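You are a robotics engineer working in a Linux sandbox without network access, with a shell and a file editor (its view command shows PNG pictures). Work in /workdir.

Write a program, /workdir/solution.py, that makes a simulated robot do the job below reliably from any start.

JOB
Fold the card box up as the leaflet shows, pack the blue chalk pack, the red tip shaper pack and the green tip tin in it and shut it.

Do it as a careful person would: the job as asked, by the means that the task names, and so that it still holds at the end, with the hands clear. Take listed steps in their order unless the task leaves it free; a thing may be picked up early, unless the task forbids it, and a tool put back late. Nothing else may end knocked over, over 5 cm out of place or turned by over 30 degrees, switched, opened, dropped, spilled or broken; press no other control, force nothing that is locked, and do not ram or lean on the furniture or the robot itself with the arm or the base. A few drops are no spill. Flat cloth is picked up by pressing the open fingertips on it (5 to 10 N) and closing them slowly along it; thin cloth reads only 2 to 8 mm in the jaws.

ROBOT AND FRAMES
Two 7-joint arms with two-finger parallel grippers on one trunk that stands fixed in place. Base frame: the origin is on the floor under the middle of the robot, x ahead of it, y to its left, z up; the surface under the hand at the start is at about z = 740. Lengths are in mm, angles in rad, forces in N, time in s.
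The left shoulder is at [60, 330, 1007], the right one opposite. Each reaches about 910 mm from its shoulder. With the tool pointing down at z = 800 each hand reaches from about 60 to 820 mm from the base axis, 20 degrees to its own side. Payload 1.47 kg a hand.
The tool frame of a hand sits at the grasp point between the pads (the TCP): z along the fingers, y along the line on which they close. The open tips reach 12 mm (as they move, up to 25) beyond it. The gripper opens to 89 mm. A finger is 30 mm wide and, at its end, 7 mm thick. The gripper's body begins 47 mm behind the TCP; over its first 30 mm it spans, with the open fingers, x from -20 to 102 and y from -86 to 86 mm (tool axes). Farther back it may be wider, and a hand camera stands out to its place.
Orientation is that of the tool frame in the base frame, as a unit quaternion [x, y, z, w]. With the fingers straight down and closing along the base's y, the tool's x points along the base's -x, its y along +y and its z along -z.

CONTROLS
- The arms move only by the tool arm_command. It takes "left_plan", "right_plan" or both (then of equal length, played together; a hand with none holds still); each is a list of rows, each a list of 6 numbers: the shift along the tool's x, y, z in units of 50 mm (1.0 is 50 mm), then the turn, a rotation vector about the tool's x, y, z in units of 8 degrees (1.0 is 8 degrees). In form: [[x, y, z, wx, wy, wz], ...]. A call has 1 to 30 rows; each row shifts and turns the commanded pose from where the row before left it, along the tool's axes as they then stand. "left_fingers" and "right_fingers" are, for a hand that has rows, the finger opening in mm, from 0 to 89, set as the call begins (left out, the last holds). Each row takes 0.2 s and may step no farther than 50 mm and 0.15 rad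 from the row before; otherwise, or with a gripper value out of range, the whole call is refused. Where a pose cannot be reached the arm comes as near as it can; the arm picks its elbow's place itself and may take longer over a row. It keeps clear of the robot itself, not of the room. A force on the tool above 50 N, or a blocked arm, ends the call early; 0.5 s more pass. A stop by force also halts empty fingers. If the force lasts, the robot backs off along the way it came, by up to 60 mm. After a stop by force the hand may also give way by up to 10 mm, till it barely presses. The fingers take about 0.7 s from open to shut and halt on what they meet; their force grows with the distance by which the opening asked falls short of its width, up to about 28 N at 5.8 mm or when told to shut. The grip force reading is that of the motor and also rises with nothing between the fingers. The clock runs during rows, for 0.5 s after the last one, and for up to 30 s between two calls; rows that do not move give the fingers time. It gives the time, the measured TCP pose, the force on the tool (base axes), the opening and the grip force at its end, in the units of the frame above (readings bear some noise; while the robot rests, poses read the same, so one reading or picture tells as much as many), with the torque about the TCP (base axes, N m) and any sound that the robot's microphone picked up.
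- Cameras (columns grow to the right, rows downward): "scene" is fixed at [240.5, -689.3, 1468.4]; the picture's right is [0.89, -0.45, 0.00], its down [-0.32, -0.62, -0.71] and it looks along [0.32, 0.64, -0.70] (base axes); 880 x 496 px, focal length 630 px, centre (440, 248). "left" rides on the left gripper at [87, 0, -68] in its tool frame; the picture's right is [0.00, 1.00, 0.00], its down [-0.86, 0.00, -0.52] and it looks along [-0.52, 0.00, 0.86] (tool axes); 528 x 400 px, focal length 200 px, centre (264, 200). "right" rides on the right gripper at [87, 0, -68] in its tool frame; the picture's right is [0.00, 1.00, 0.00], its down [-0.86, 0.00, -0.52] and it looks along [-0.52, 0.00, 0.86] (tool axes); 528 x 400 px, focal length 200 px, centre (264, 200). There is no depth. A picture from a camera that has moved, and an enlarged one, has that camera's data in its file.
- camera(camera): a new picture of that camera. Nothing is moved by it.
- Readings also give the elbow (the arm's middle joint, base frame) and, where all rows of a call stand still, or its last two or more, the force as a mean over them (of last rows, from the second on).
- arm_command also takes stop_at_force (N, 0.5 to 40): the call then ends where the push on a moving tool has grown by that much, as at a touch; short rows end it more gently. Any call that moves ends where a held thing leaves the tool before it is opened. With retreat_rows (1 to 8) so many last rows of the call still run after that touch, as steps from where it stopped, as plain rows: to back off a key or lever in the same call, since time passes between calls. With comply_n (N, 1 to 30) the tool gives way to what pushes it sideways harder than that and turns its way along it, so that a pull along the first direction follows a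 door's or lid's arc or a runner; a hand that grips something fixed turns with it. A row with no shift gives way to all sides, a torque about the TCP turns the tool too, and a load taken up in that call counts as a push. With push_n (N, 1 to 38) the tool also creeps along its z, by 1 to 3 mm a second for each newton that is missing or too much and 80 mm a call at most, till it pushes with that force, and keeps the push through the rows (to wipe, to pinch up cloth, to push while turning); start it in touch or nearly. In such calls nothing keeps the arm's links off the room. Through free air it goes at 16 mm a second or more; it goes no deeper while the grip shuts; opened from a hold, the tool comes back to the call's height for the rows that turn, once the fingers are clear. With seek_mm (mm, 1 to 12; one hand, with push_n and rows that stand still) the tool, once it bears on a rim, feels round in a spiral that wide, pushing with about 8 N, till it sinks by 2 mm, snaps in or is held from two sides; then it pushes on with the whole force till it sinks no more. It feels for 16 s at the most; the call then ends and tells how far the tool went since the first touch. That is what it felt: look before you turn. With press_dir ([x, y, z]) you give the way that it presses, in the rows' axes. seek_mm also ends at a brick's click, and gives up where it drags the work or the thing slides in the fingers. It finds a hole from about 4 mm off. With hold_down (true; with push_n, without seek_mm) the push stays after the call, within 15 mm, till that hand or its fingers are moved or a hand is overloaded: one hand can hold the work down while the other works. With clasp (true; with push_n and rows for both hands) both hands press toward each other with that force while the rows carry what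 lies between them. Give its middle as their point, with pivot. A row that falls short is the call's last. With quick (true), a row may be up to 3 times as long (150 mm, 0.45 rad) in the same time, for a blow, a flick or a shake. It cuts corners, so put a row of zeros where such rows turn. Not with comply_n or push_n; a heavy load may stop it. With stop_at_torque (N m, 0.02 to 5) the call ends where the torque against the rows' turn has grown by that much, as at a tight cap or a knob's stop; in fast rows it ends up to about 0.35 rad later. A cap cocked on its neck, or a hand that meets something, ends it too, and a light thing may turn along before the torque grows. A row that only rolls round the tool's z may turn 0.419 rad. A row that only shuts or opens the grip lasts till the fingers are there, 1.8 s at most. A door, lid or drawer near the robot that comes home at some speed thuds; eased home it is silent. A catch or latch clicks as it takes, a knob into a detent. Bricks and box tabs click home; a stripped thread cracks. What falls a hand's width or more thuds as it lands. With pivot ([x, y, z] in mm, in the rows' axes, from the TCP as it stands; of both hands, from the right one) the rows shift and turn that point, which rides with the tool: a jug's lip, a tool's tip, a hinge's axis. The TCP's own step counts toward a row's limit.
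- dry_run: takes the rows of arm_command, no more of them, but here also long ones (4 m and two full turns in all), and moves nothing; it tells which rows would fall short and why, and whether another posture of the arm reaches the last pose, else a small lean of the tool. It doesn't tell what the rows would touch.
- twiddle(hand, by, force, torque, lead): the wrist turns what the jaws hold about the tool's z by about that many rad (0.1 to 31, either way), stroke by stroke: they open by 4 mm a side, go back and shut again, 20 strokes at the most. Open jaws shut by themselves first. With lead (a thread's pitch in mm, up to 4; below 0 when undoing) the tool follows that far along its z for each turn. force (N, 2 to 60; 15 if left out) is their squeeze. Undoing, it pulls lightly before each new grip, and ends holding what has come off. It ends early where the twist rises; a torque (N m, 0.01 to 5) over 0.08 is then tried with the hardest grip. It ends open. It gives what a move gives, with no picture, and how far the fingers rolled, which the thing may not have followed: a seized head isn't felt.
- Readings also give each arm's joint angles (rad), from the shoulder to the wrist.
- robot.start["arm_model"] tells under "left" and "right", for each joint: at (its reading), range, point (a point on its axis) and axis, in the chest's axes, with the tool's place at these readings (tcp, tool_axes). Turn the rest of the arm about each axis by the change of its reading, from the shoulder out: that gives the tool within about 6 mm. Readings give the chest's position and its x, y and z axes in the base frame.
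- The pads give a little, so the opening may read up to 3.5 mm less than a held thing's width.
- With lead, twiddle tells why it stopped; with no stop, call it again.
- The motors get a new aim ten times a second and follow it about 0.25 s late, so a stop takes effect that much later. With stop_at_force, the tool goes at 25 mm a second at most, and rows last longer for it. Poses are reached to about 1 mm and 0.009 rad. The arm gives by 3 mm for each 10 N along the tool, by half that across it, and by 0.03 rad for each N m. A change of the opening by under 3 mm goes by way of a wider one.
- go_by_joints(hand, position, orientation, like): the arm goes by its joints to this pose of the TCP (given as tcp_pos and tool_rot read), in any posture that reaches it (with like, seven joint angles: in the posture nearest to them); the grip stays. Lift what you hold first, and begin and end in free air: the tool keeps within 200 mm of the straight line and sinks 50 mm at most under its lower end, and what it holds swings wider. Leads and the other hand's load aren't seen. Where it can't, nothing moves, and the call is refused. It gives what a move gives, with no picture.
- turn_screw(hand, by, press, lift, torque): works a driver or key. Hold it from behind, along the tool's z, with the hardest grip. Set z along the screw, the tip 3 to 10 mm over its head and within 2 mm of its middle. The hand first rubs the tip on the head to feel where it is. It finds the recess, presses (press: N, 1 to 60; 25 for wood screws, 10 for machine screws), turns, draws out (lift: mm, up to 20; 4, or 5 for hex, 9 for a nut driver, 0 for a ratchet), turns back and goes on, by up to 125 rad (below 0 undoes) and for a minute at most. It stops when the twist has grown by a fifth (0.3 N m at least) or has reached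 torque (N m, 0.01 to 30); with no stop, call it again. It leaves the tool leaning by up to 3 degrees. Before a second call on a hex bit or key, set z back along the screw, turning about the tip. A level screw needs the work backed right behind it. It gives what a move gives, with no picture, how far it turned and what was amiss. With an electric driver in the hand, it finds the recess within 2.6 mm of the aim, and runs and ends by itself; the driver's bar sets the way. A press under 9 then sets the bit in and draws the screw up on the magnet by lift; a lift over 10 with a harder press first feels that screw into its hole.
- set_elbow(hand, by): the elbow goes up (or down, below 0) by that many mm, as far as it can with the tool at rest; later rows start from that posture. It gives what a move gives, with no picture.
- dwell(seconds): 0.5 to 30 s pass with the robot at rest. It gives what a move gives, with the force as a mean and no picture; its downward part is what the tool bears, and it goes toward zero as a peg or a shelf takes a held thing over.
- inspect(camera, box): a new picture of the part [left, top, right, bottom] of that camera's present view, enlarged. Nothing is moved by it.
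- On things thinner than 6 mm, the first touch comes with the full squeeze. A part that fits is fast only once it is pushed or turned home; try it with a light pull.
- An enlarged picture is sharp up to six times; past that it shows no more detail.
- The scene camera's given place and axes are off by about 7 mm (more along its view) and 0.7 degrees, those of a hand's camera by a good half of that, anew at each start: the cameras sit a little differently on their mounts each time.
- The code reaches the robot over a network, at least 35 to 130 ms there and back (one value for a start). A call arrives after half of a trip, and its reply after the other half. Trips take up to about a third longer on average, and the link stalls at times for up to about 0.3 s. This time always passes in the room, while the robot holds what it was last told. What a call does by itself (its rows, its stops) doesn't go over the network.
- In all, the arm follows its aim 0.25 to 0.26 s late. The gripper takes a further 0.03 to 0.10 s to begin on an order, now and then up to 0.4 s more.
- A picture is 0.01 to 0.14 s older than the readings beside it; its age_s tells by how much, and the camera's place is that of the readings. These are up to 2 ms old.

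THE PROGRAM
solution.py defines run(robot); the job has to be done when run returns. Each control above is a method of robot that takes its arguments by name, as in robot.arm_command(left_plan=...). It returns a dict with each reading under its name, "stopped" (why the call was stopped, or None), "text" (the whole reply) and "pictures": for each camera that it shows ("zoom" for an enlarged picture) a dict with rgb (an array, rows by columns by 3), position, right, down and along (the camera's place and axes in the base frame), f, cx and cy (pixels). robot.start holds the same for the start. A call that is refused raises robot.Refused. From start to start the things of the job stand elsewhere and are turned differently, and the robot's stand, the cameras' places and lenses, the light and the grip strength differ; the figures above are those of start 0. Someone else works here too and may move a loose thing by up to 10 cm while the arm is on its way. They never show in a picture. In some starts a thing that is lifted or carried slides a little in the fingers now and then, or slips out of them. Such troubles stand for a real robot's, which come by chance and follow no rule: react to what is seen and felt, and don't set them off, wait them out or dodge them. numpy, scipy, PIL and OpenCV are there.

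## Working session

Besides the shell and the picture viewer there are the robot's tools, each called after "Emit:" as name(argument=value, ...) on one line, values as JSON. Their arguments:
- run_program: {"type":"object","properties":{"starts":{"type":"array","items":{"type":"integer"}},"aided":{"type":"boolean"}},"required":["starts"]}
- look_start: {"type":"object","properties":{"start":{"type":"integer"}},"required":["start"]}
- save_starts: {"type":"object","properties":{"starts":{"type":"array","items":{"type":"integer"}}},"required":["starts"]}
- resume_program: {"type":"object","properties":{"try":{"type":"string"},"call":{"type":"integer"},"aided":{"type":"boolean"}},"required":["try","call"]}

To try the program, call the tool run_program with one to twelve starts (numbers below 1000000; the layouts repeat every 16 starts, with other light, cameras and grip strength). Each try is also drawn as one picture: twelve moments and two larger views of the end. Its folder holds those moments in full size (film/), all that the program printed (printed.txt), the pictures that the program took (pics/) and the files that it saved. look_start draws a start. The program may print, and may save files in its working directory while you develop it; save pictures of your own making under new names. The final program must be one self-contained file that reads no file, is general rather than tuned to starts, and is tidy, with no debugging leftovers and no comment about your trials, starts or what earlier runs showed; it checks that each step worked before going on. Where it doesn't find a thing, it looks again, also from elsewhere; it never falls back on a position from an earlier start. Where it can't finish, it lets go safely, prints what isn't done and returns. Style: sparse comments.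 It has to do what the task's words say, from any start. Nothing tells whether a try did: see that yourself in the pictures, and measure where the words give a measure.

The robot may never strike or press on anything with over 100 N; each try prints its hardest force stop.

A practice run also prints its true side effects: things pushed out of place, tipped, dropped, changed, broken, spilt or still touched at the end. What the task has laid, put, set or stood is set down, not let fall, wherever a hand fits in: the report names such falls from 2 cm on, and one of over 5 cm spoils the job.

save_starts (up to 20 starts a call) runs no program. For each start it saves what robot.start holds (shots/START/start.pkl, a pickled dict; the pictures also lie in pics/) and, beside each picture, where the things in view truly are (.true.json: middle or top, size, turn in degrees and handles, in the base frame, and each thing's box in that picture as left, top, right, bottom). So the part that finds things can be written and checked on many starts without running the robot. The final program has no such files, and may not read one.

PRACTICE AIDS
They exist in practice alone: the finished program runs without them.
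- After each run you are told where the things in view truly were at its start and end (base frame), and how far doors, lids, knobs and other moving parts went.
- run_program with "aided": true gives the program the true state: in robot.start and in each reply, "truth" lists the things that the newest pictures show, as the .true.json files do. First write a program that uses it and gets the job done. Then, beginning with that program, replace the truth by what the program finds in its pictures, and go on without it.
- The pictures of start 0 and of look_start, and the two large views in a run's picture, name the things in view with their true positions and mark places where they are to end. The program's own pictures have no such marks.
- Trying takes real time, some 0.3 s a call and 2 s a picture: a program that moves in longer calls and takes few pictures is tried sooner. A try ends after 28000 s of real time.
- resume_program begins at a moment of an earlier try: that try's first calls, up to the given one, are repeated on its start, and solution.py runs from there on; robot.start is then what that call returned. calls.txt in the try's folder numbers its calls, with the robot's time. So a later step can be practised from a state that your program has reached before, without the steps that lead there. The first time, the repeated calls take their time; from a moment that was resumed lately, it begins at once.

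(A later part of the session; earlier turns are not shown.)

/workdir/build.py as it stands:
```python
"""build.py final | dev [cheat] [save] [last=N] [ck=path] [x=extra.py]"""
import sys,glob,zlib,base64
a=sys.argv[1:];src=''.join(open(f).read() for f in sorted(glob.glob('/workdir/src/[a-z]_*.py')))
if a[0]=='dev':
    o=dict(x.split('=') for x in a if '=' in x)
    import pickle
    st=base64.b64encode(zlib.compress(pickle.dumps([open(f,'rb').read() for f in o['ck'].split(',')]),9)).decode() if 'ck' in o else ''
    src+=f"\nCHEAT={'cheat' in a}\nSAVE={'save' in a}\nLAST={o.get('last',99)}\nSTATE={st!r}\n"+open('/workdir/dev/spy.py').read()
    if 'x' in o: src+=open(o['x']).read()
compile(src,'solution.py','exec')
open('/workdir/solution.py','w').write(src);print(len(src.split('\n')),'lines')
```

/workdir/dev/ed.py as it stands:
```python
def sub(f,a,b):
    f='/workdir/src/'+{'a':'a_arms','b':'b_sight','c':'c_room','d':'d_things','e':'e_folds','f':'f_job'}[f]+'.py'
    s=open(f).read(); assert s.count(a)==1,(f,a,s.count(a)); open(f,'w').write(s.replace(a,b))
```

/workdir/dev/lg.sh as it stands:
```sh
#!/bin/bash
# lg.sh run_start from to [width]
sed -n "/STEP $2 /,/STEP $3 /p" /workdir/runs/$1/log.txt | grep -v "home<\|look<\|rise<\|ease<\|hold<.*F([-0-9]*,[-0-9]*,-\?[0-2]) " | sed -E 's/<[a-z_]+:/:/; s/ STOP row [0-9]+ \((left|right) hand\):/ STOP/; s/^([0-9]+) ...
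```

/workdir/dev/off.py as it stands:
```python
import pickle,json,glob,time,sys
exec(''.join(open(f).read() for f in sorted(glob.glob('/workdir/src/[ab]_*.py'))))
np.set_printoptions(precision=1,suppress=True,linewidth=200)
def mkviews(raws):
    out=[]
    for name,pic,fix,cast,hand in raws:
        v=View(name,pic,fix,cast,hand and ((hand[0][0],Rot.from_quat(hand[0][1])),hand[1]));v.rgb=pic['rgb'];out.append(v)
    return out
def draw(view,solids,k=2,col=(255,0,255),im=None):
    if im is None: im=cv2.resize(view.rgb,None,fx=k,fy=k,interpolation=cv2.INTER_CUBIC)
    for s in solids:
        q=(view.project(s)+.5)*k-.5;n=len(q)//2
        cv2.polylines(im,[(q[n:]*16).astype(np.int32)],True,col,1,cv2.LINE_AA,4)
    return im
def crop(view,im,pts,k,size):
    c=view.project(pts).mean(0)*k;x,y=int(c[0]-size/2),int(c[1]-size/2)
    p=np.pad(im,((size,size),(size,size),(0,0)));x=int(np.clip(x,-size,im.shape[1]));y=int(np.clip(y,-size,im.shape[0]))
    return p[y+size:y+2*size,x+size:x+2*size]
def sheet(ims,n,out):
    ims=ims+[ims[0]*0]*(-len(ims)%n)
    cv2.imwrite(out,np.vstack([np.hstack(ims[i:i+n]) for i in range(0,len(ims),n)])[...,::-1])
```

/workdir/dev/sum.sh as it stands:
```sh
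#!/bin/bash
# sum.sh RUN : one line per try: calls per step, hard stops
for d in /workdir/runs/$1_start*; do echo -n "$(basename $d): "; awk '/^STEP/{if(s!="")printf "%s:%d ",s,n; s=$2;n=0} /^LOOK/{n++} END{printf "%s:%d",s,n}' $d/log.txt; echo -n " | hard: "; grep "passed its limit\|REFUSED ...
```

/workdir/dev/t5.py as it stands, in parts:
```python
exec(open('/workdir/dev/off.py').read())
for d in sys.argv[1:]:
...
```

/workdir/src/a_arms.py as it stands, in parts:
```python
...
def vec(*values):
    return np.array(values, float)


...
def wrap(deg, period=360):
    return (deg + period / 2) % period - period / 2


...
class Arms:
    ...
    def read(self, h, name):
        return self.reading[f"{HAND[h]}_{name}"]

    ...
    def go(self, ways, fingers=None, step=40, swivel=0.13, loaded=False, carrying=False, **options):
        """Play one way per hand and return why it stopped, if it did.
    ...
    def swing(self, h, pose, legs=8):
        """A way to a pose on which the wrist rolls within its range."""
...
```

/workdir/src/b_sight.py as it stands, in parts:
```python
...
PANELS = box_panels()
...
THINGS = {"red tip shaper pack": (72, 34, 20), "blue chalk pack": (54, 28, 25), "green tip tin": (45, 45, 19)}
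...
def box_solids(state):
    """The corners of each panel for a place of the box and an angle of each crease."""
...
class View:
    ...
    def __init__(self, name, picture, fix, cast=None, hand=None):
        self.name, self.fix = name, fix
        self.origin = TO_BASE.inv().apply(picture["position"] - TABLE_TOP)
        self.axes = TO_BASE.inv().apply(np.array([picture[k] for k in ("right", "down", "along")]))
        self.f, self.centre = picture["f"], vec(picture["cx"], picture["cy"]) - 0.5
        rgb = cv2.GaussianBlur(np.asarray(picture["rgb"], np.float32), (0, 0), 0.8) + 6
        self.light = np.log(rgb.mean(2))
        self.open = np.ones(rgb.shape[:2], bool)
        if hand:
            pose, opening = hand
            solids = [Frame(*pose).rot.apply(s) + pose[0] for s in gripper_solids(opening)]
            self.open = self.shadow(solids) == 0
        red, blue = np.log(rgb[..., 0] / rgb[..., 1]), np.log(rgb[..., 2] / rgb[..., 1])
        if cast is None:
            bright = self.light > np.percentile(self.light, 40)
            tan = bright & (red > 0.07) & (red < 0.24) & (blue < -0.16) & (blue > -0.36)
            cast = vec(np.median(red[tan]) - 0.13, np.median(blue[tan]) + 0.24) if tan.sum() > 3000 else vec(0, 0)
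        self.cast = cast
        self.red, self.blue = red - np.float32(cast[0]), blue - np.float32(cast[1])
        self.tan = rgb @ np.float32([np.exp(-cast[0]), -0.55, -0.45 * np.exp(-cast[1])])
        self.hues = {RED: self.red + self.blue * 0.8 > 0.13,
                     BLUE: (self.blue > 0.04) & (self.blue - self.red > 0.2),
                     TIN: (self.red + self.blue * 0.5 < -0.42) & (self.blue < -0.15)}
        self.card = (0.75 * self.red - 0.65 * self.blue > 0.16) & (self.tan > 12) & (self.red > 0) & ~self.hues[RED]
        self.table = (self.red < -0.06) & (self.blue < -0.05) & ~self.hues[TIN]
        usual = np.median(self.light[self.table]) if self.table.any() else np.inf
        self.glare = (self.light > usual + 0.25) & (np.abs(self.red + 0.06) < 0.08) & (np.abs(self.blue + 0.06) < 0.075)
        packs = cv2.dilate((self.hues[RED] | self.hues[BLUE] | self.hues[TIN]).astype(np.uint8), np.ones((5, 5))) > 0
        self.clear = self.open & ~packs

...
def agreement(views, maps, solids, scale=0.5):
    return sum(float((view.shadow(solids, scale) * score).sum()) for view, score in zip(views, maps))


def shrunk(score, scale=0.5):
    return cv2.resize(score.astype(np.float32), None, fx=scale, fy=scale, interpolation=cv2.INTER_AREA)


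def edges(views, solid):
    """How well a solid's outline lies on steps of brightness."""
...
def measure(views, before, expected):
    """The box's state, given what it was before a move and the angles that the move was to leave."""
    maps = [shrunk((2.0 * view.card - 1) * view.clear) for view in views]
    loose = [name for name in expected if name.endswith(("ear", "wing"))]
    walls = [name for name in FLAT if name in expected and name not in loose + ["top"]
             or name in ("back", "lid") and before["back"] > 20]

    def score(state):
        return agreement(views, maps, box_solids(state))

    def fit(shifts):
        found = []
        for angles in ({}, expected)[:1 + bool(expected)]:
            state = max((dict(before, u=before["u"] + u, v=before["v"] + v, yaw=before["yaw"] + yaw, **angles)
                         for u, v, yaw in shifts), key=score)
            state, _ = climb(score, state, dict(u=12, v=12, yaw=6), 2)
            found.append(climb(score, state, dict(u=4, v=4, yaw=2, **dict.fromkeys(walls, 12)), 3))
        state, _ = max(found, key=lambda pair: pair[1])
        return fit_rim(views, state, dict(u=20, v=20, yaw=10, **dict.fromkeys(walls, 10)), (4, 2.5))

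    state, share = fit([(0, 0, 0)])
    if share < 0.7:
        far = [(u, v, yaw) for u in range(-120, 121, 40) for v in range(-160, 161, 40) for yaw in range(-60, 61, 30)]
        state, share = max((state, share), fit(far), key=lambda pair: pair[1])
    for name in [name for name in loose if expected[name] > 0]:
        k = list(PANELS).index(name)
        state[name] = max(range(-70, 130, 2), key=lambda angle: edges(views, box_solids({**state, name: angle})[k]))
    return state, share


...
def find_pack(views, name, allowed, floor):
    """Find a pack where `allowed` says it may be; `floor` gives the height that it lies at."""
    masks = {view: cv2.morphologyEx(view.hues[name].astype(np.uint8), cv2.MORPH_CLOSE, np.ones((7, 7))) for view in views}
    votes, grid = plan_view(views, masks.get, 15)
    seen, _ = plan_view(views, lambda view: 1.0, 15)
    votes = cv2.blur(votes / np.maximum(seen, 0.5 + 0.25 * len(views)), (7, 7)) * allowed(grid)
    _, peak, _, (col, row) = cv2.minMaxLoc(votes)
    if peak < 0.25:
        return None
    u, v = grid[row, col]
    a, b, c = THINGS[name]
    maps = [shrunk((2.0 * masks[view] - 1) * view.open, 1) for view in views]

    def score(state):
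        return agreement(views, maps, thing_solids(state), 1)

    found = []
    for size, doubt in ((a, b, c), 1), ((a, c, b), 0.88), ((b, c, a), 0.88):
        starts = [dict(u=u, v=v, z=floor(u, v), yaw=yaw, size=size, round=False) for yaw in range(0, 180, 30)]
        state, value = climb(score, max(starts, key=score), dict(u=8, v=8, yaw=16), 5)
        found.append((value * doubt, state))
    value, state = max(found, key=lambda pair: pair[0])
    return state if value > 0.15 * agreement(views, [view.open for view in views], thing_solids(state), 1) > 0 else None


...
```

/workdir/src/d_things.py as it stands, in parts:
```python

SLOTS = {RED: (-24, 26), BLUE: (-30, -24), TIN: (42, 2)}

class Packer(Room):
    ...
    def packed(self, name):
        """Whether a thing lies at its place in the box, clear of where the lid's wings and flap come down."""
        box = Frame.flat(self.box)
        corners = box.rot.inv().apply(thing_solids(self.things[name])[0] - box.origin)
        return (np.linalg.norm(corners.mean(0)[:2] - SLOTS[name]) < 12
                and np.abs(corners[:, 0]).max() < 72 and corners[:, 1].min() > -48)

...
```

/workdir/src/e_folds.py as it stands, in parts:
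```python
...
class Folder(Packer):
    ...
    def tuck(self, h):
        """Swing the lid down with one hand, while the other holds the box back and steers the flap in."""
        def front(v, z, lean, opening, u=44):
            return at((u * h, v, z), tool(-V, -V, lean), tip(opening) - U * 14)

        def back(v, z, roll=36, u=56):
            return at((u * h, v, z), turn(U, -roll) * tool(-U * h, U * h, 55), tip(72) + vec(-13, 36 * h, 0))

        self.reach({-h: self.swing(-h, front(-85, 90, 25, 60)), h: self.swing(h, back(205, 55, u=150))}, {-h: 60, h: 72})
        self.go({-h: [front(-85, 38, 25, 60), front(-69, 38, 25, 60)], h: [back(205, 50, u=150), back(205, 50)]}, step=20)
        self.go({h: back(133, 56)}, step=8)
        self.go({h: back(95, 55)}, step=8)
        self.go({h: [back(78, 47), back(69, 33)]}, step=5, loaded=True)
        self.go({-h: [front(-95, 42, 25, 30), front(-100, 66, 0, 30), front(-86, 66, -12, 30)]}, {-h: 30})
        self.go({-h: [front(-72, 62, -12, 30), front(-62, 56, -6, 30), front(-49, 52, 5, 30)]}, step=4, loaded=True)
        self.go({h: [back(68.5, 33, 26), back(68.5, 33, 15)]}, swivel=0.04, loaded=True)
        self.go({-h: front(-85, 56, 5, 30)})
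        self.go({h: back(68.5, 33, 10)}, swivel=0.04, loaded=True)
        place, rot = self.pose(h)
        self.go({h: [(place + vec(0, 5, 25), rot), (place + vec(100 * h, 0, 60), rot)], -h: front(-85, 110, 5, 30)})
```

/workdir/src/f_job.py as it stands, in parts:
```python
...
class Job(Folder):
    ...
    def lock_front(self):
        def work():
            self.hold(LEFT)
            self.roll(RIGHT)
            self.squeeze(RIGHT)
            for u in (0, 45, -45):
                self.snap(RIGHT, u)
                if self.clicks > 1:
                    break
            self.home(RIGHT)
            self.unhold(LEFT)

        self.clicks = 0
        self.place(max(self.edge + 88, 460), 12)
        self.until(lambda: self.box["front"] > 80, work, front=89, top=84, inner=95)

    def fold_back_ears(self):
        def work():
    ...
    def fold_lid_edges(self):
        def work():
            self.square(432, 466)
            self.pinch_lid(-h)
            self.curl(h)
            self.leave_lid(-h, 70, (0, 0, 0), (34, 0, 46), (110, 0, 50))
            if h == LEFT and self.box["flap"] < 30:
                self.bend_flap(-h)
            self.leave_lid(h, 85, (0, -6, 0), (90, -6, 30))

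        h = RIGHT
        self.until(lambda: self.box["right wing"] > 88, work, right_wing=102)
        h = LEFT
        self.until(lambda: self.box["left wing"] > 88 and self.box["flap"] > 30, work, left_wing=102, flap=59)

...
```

```bash
cd /workdir; dev/lg.sh 048_start28 10 11 120 | head -15; for s in 21; do echo == $s; dev/lg.sh 048_start$s 9 10 110 | grep "LOOK\|THING\|lower\|grip\|STOP" | sed 's/STOP changed by as much as was asked/T/' | cut -c1-90; done
```

```text
STEP 10 shut the lid
387 tuck: R(-29,-95,109) F(0,-1,0) w60 L(-160,181,101) F(1,0,-0) w72 | b(-1,-0,-0)
388 tuck: R(-44,-106,102) F(0,0,-0) w60 L(-156,189,94) F(0,-0,-0) w72 | b(-1,-0,-0)
389 tuck: R(-44,-89,50) F(0,-1,-1) w60 L(-64,188,87) F(-1,-0,-1) w72 | BW=47 b(11,-0,-8)
390 tuck: L(-63,116,95) F(-0,1,0) w72 | BW=78 LID=21 b(21,-2,-11)
391 tuck: L(-64,79,93) F(0,0,-1) w72 | BW=44 LID=16 b(33,-5,-13)
392 tuck: L(-64,53,72) F(0,0,0) w72 | b(33,-5,-13)
393 tuck: R(-44,-96,94) F(0,0,1) w31 | b(33,-5,-13)
394 tuck: R(-45,-67,76) F(0,-0,-0) w31 | b(33,-5,-13)
395 tuck: L(-63,39,61) F(1,0,0) w72 | b(33,-5,-13)
396 tuck: R(-44,-101,80) F(-1,-1,0) w31 | b(33,-5,-13)
397 tuck: L(-64,37,59) F(0,-1,1) w72 | b(33,-5,-13)
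398 tuck: R(-44,-100,133) F(0,0,-1) w31 L(-166,37,119) F(0,-1,1) w72 | b(33,-5,-13)
LOOK 404 0.96 (18,445,-13) err(0.5,0.1,0.0) LFE=96/90 RFE=96/90 BW=45/44 LID=16/16 LW=96/103 FL=23/63 1.6s
405 pinch_front: R(95,-63,110) F(-1,-0,0) w36 | b(-0,-0,-0)
== 21
347 grip: R(67,-64,46) F(0,-0,0) w9 | b(1,0,1)
350 grip: R(68,-38,46) F(0,-0,0) w30 | b(2,24,1)
LOOK 355 0.89 (-21,479,1) err(-0.7,0.5,0.9) WT=55/82 IW=69/97 LW=96/104 FL=32/57 0.7s
THING 360 red  n=1 (-233,713,144)  err(-1.0,0.0,1)
363 grip: L(-234,711,28) F(-1,-0,-0) w34 | b(1,-1,-1)
364 carry: L(-218,563,60) F(0,0,-1) w0 STOP the held thing left the tool;  J[[0.1, -0.4, -
365 grip: L(-218,563,60) F(0,-0,0) w42 | b(1,-1,-1)
LOOK 371 0.83 (-21,480,0) err(-1.0,0.7,0.5) WT=55/82 IW=69/97 LW=96/104 FL=32/57 0.6s
THING 375 red  n=1 (-228,640,142)  err(1.0,-1.5,0)
THING 380 red  n=1 (-229,640,142)  err(0.0,-0.5,0)
383 grip: L(-228,640,28) F(1,-0,-0) w34 | b(1,-1,-0)
385 carry: L(-108,463,83) F(2,-2,-1) w0 STOP the held thing left the tool;  J[[0.1, -0.4, 
386 grip: L(-111,464,82) F(0,-0,-0) w43 | b(1,-1,-0)
LOOK 392 0.81 (-21,479,1) err(-0.9,0.4,0.5) WT=55/82 IW=69/97 LW=96/104 FL=32/57 0.5s
THING 396 red  n=1 none
THING 402 red  n=2 (-204,462,4)  err(-0.5,-1.5,3)
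THING 406 red  n=1 (-202,463,2)  err(0.5,0.0,1)
409 grip: L(-202,463,29) F(-0,0,1) w34 | b(1,-0,-1)
410 carry: L(-210,462,59) F(1,1,-0) w0 STOP the held thing left the tool; t J[[0.1, -0.4, 
411 grip: L(-210,462,59) F(-0,1,1) w43 | b(1,-0,-1)
LOOK 417 0.84 (-21,479,0) err(-0.8,0.4,0.5) WT=55/82 IW=69/97 LW=96/104 FL=32/57 0.6s
THING 421 red  n=1 (-202,462,2)  err(0.5,0.5,0)
424 grip: L(-199,462,28) F(0,-0,-0) w34 | b(1,-0,-0)
429 lower: L(-45,506,31) F(0,-1,1) w34 STOP changed by as much as was aske | b(2,-0,-0)
430 grip: L(-45,506,31) F(0,-0,-0) w43 | b(2,-0,-0)
LOOK 436 0.82 (-20,480,0) err(-0.9,1.0,0.5) WT=55/82 IW=69/97 LW=96/104 FL=32/57 0.5s
THING 436 red  n=2 (-41,506,0)  err(0.0,-0.5,0)
THING 440 blue n=1 none
THING 445 blue n=2 (-221,534,160)  err(-1.0,-0.5,1)
THING 449 blue n=1 none
THING 454 blue n=2 (-221,533,160)  err(-1.0,-1.0,1)
THING 459 blue n=1 none
THING 464 blue n=2 (-221,534,158)  err(-1.0,0.0,-1)
THING 469 blue n=1 (-221,532,154)  err(-1.0,-2.5,-5)
472 grip: L(-222,531,28) F(-0,0,-0) w28 | b(1,-1,-0)
476 lower: L(-50,457,31) F(-1,-0,-1) w28 STOP changed by as much as was aske | b(1,0,-0)
477 grip: L(-50,457,31) F(-1,-1,0) w37 | b(1,0,-0)
LOOK 483 0.83 (-20,481,1) err(-0.5,0.6,0.6) WT=55/82 IW=69/97 LW=96/104 FL=32/57 0.6s
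THING 483 red  n=2 (-40,506,0)  err(-0.5,-1.0,0)
THING 483 blue n=2 (-50,456,2)  err(-0.5,-1.0,1)
THING 488 gree n=1 (229,574,0)  err(-2.0,2.0,-0)
491 grip: R(229,573,29) F(-0,-1,-0) w44 | b(1,-1,-1)
496 lower: R(22,483,32) F(0,-1,1) w44 STOP changed by as much as was ask | b(1,-1,-1)
497 grip: R(22,483,32) F(0,0,0) w53 | b(1,-1,-1)
LOOK 503 0.83 (-20,480,0) err(-0.7,0.4,0.4) WT=55/82 IW=69/97 LW=96/104 FL=32/57 0.8s
THING 503 red  n=2 (-40,505,0)  err(-0.5,-2.0,0)
THING 503 blue n=2 (-50,454,0)  err(0.0,-3.0,-1)
THING 503 gree n=2 (20,485,0)  err(0.4,2.0,0)
```

View /workdir/runs/048_start28/film.png

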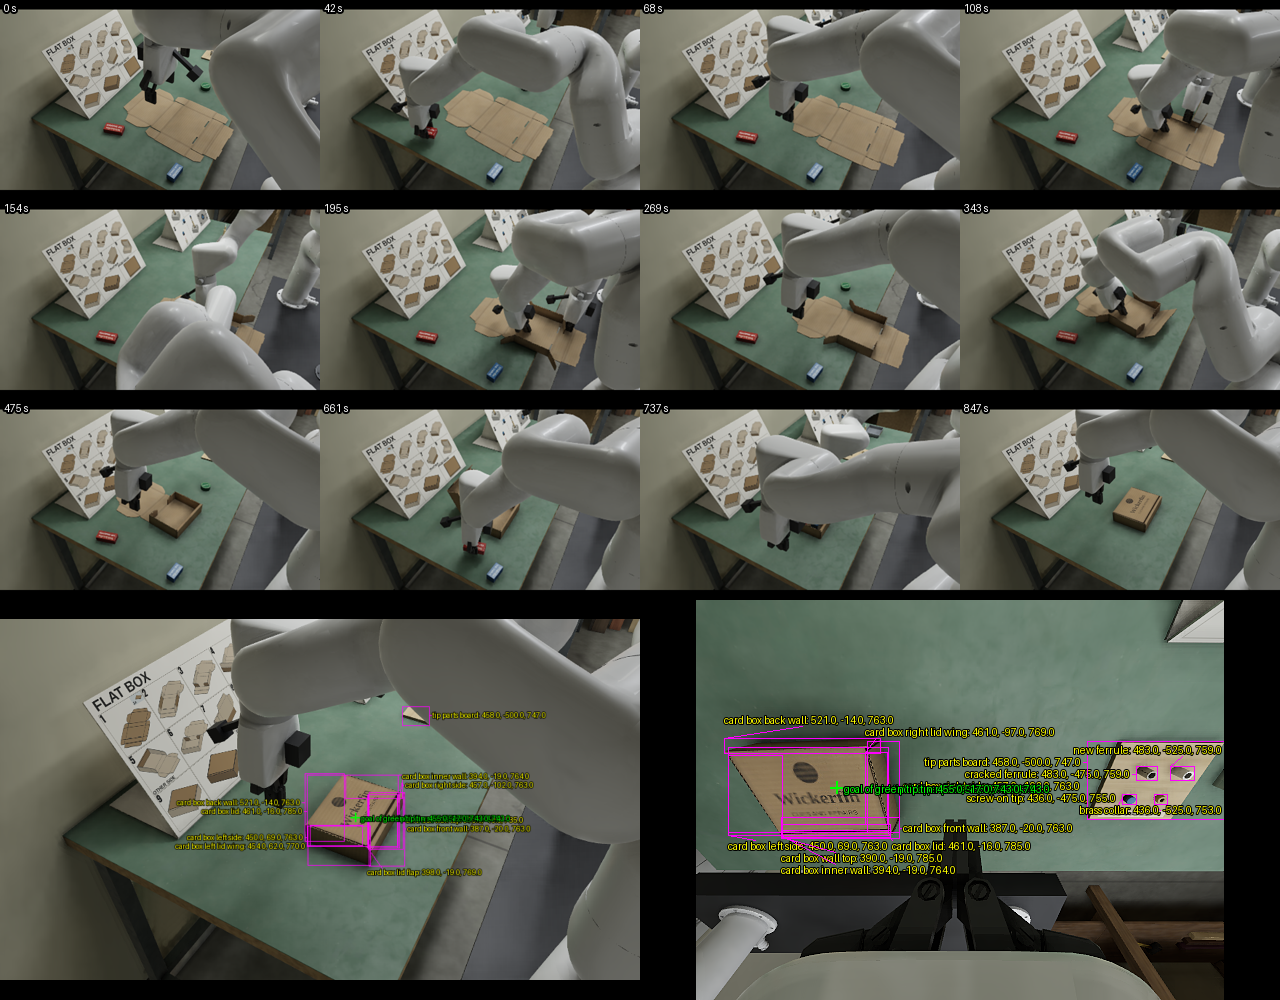

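```bash
cd /workdir; cat > dev/t9.py <<'EOF'
exec(open('/workdir/dev/off.py').read())
from multiprocessing import Pool
A=np.arange(-20,110,2)
def one(f):
    raws,before,expected,st,got,things=pickle.load(open(f,'rb'))
    if st is None or not 30<st['back']<70 or not any('wing' in k for k in expected): return None
    views=mkviews(raws);maps=[shrunk((2.0*v.card-1)*v.clear) for v in views]
    k=list(PANELS).index('flap');E=[];S=[]
    for a in A:
        sol=box_solids({**got,'flap':a});E.append(edges(views,sol[k]));S.append(agreement(views,maps,sol))
    E=np.array(E);S=np.array(S)
    return f"{f[5:8]}.{f.split('start')[1].split('/')[0]} t{st['flap']:.0f} rim{got['flap']:.0f} e{A[E.argmax()]} s{A[S.argmax()]} d{(S[A==60][0]-S[A==0][0]):.0f}"
with Pool(2) as p: print(' | '.join(x for x in p.map(one,sorted(glob.glob('runs/04[2-8]_start*/look_*.pkl'))) if x))
EOF
python3 dev/t9.py; cat dev/t5.py 2>/dev/null | head -20; python3 - <<'EOF'
exec(open('/workdir/dev/off.py').read())
ims=[]
for f in ('runs/048_start21/thing_0440_blu.pkl','runs/048_start21/thing_0469_blu.pkl'):
    raws,name,t,got=pickle.load(open(f,'rb'));v=mkviews(raws)[0]
    im=v.rgb.copy();m=v.rgb.copy();m[~v.hues[name]]//=4;m[~v.open]//=2;ims+=[im[100:,100:430],m[100:,100:430]];print(v.cast)
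sheet(ims,4,'view/t.png')
EOF
```

```text
042.1 t0 rim0 e4 s2 d-284 | 042.1 t58 rim49 e56 s58 d313 | 042.9 t0 rim0 e-4 s-4 d-447 | 042.9 t60 rim34 e48 s20 d83 | 042.9 t54 rim35 e22 s-8 d-374 | 042.9 t62 rim-6 e34 s-10 d-344 | 043.10 t0 rim0 e4 s4 d-468 | 043.10 t59 rim72 e56 s36 d651 | 043.12 t0 rim0 e0 s2 d-402 | 043.12 t54 rim71 e52 s68 d528 | 043.6 t-0 rim0 e6 s4 d-300 | 043.6 t64 rim40 e60 s66 d366 | 043.7 t0 rim0 e6 s6 d-256 | 043.7 t61 rim36 e56 s64 d418 | 046.3 t0 rim0 e4 s6 d-204 | 046.3 t1 rim-0 e0 s2 d-712 | 046.3 t1 rim-0 e0 s2 d-489 | 046.3 t1 rim4 e2 s2 d-496 | 048.18 t0 rim0 e-2 s4 d-337 | 048.18 t61 rim58 e58 s54 d472 | 048.19 t0 rim0 e4 s2 d-314 | 048.19 t62 rim69 e58 s34 d295 | 048.20 t0 rim0 e-6 s4 d-248 | 048.20 t58 rim83 e58 s78 d284 | 048.21 t0 rim0 e8 s6 d-315 | 048.21 t57 rim32 e52 s70 d526 | 048.24 t0 rim0 e4 s6 d-412 | 048.24 t61 rim60 e56 s36 d484 | 048.28 t0 rim0 e4 s2 d-372 | 048.28 t63 rim65 e60 s50 d495
exec(open('/workdir/dev/off.py').read())
for d in sys.argv[1:]:
  table=pickle.load(open(sorted(glob.glob(d+'/ck_01*'))[0],'rb'))[2]['table'].astype(float);o=''
  def ok(g):
    c=np.clip(np.round((g-(-700,0))/4).astype(int),0,(349,259));return table[c[...,1],c[...,0]]>12
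  for f in sorted(glob.glob(d+'/thing_*gre.pkl')):
    raws,name,t,got=pickle.load(open(f,'rb'));views=mkviews(raws)
    c=vec(-t['centre'][1],t['centre'][0],t['centre'][2]-740-9.5);t0=time.time()
    fl=lambda u,v:3.0*(c[2]>1.5)
    r=find_tin(views,vec(0,590),440,ok,fl);t1=time.time()-t0
    r2=find_tin(views,vec(0,590),440,lambda g:ok(g)&(np.linalg.norm(g-c[:2],axis=-1)>30),fl)
    vis=sum(v.sample(v.open,v.project(c[None,None]+Z*19))[0,0]>.5 for v in views)
    if vis or r['peak']>.25:print(f[-12:-8],len(views),vis,'err',vec(r['u'],r['v'])-c[:2],'%.2f next %.2f'%(r['peak'],r2['peak']),vec(r2['u'],r2['v']),'%.1fs'%t1)
[ 0.  -0.1]
[ 0.  -0.1]
```

View /workdir/view/t.png

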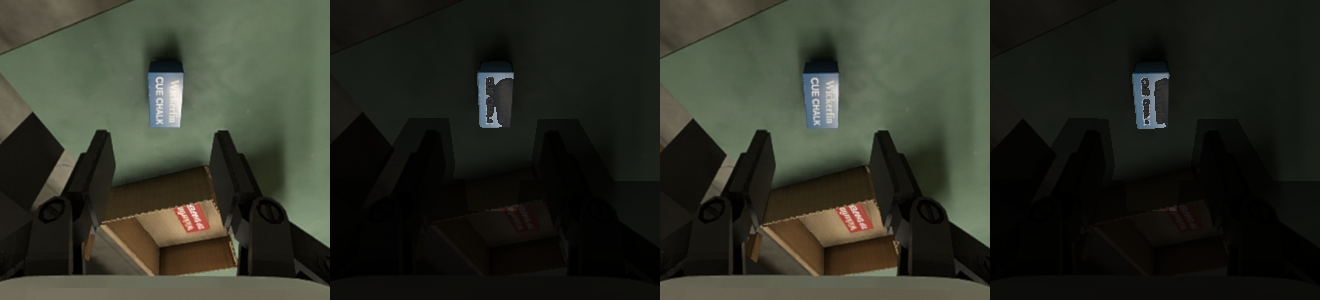

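```bash
cd /workdir; cat > dev/t10.py <<'EOF'
exec(open('/workdir/dev/off.py').read())
from multiprocessing import Pool
def one(f):
    raws,name,t,got=pickle.load(open(f,'rb'))
    if t is None: return None
    views=mkviews(raws);c=vec(-t['centre'][1],t['centre'][0]);z=3.0*(t['centre'][2]-740-THINGS[name][2]/2>1.5)
    r=find_pack(views,name,lambda g:np.linalg.norm(g-c,axis=-1)<150,lambda u,v:z)
    e=lambda r:(r['u']-c[0],r['v']-c[1],wrap(r['yaw']-t['yaw']-90,180),r['size']!=THINGS[name]) if r else (99,99,99,1)
    return f,len(views),e(got),e(r)
with Pool(2) as p: R=[x for x in p.map(one,sorted(f for g in sys.argv[1:] for f in glob.glob(f'runs/{g}_start*/thing_*_[rb]*.pkl'))) if x]
for k in (2,3):
    E=np.abs(np.array([r[k] for r in R],float));ok=E[:,0]<99;print(len(R),'missed',(~ok).sum(),'mean',E[ok].mean(0),'max',E[ok].max(0))
for f,n,a,b in R:
    if max(np.abs(b[:2]))>3.5 or abs(b[2])>6 or b[3]: print(f[5:],n,np.array(a,float),np.array(b,float))
EOF
python3 - <<'EOF'
exec(open('dev/ed.py').read())
sub('b','''        self.glare = (self.light > usual + 0.25) & (np.abs''','''        self.pale = (self.light > usual + 0.25) & ~self.card & ~self.table
        self.glare = (self.light > usual + 0.25) & (np.abs''')
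sub('b','''    masks = {view: cv2.morphologyEx(view.hues[name].astype(np.uint8), cv2.MORPH_CLOSE, np.ones((7, 7))) for view in views}
''','''    masks = {}
    for view in views:
        hue = view.hues[name].astype(np.uint8)
        glare = view.pale & (cv2.blur(np.float32(hue), (27, 27)) > 0.05)
        masks[view] = cv2.morphologyEx(hue | glare, cv2.MORPH_CLOSE, np.ones((7, 7)))
''')
sub('b','name.endswith(("ear", "wing"))','name.endswith(("ear", "wing", "flap"))')
sub('f','self.box["flap"] < 30','self.box["flap"] < 38')
sub('f','self.box["flap"] > 30','self.box["flap"] >= 38')
sub('f','''work, front=89, top=84, inner=95)
''','''work, front=89, top=84, inner=95)
        self.box.update(top=84, inner=95)
''')
sub('e','''h: self.swing(h, back(205, 55, u=150))}, {-h: 60, h: 72})
        self.go({-h: [front(-85, 38, 25, 60), front(-69, 38, 25, 60)], h: [back(205, 50, u=150), back(205, 50)]}, step=20)
        self.go({h: back(133, 56)}, step=8)
''','''h: self.swing(h, back(232, 55, 18, 160))}, {-h: 60, h: 72})
        self.go({-h: [front(-85, 38, 25, 60), front(-69, 38, 25, 60)], h: [back(232, 46, 18, 160), back(232, 46, 18)]}, step=20)
        self.go({h: [back(190, 52), back(133, 56)]}, step=8)
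''')
EOF
python3 dev/t10.py 043 046 048
```

```text
160 missed 4 mean [0.9 1.7 1.1 0. ] max [15.  9. 11.  1.]
160 missed 1 mean [0.8 1.6 1.1 0. ] max [ 3.  9. 11.  0.]
043_start10/thing_0406_blu.pkl 2 [ 0. -5. 11.  0.] [ 0. -5. 11.  0.]
043_start10/thing_0410_blu.pkl 1 [ 0. -9.  5.  0.] [ 0. -9.  5.  0.]
043_start10/thing_0425_blu.pkl 1 [-0.5 -6.5  6.   0. ] [-0.5 -6.5  6.   0. ]
043_start10/thing_0441_blu.pkl 2 [ 0.5 -4.   2.   0. ] [ 0.5 -4.   2.   0. ]
043_start10/thing_0461_blu.pkl 2 [-0.5 -5.   1.   0. ] [-0.5 -5.   1.   0. ]
043_start12/thing_0525_blu.pkl 2 [-0.5 -3.   7.   0. ] [-0.5 -3.   7.   0. ]
043_start6/thing_0419_blu.pkl 2 [ 0. -4. 10.  0.] [ 0. -4. 10.  0.]
046_start4/thing_0043_red.pkl 1 [-2.5 -4.   0.   0. ] [-2.5 -4.   0.   0. ]
048_start18/thing_0375_blu.pkl 2 [-1.5 -4.   5.   0. ] [-1.5 -4.   5.   0. ]
048_start18/thing_0395_blu.pkl 2 [-1.  -5.5  1.   0. ] [-1.  -5.5  1.   0. ]
048_start21/thing_0396_red.pkl 1 [99. 99. 99.  1.] [99. 99. 99.  1.]
048_start24/thing_0407_blu.pkl 2 [-0.5 -4.   2.   0. ] [-0.5 -4.   2.   0. ]
```

```bash
cd /workdir; python3 - <<'EOF'
exec(open('dev/ed.py').read())
sub('d','BLUE: (-30, -24)','BLUE: (-30, -23)')
sub('d','corners[:, 1].min() > -48','corners[:, 1].min() > -50')
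EOF
for s in 19 20; do dev/lg.sh 048_start$s 9 10 110 | grep "THING\|held" | cut -c1-62 | tr '\n' ';' | sed 's/THING//g; s/  */ /g'; echo; done
python3 build.py dev save
```

```text
 344 red n=1 (-312,772,60) err(-2.0,0.0,1); 355 red n=1 (-324,721,60) err(-1.0,0.0,0); 366 red n=1 (-324,720,60) err(-1.5,-0.5,0); 381 red n=2 (-42,504,0) err(-1.0,-1.5,0); 385 blue n=1 (-288,490,46) err(-1.0,0.5,0); 400 red n=2 (-41,502,0) err(0.0,-2.0,0); 400 blue n=2 (-49,451,4) err(-2.0,-1.0,4); 405 gree n=1 (221,505,0) err(0.0,1.0,-0); 420 red n=2 (-42,503,0) err(-0.5,-1.0,0); 420 blue n=2 (-48,450,4) err(-1.0,-1.5,4); 420 gree n=2 (26,480,0) err(0.1,1.4,-0);
 347 red n=1 (-215,706,52) err(-2.0,-1.0,0); 362 red n=2 (-22,504,-2) err(0.0,-1.0,-1); 366 blue n=1 (-196,525,147) err(0.0,-1.0,0); 380 red n=2 (-22,504,-1) err(0.0,-1.5,0); 380 blue n=2 (-26,452,0) err(-2.0,-2.5,0); 384 gree n=1 (240,646,0) err(1.0,-1.0,-0); 400 red n=2 (-22,504,-2) err(0.5,-1.5,-1); 400 blue n=2 (-25,452,1) err(-1.0,-2.5,1); 400 gree n=2 (48,482,0) err(0.2,-0.4,0);
1492 lines
```

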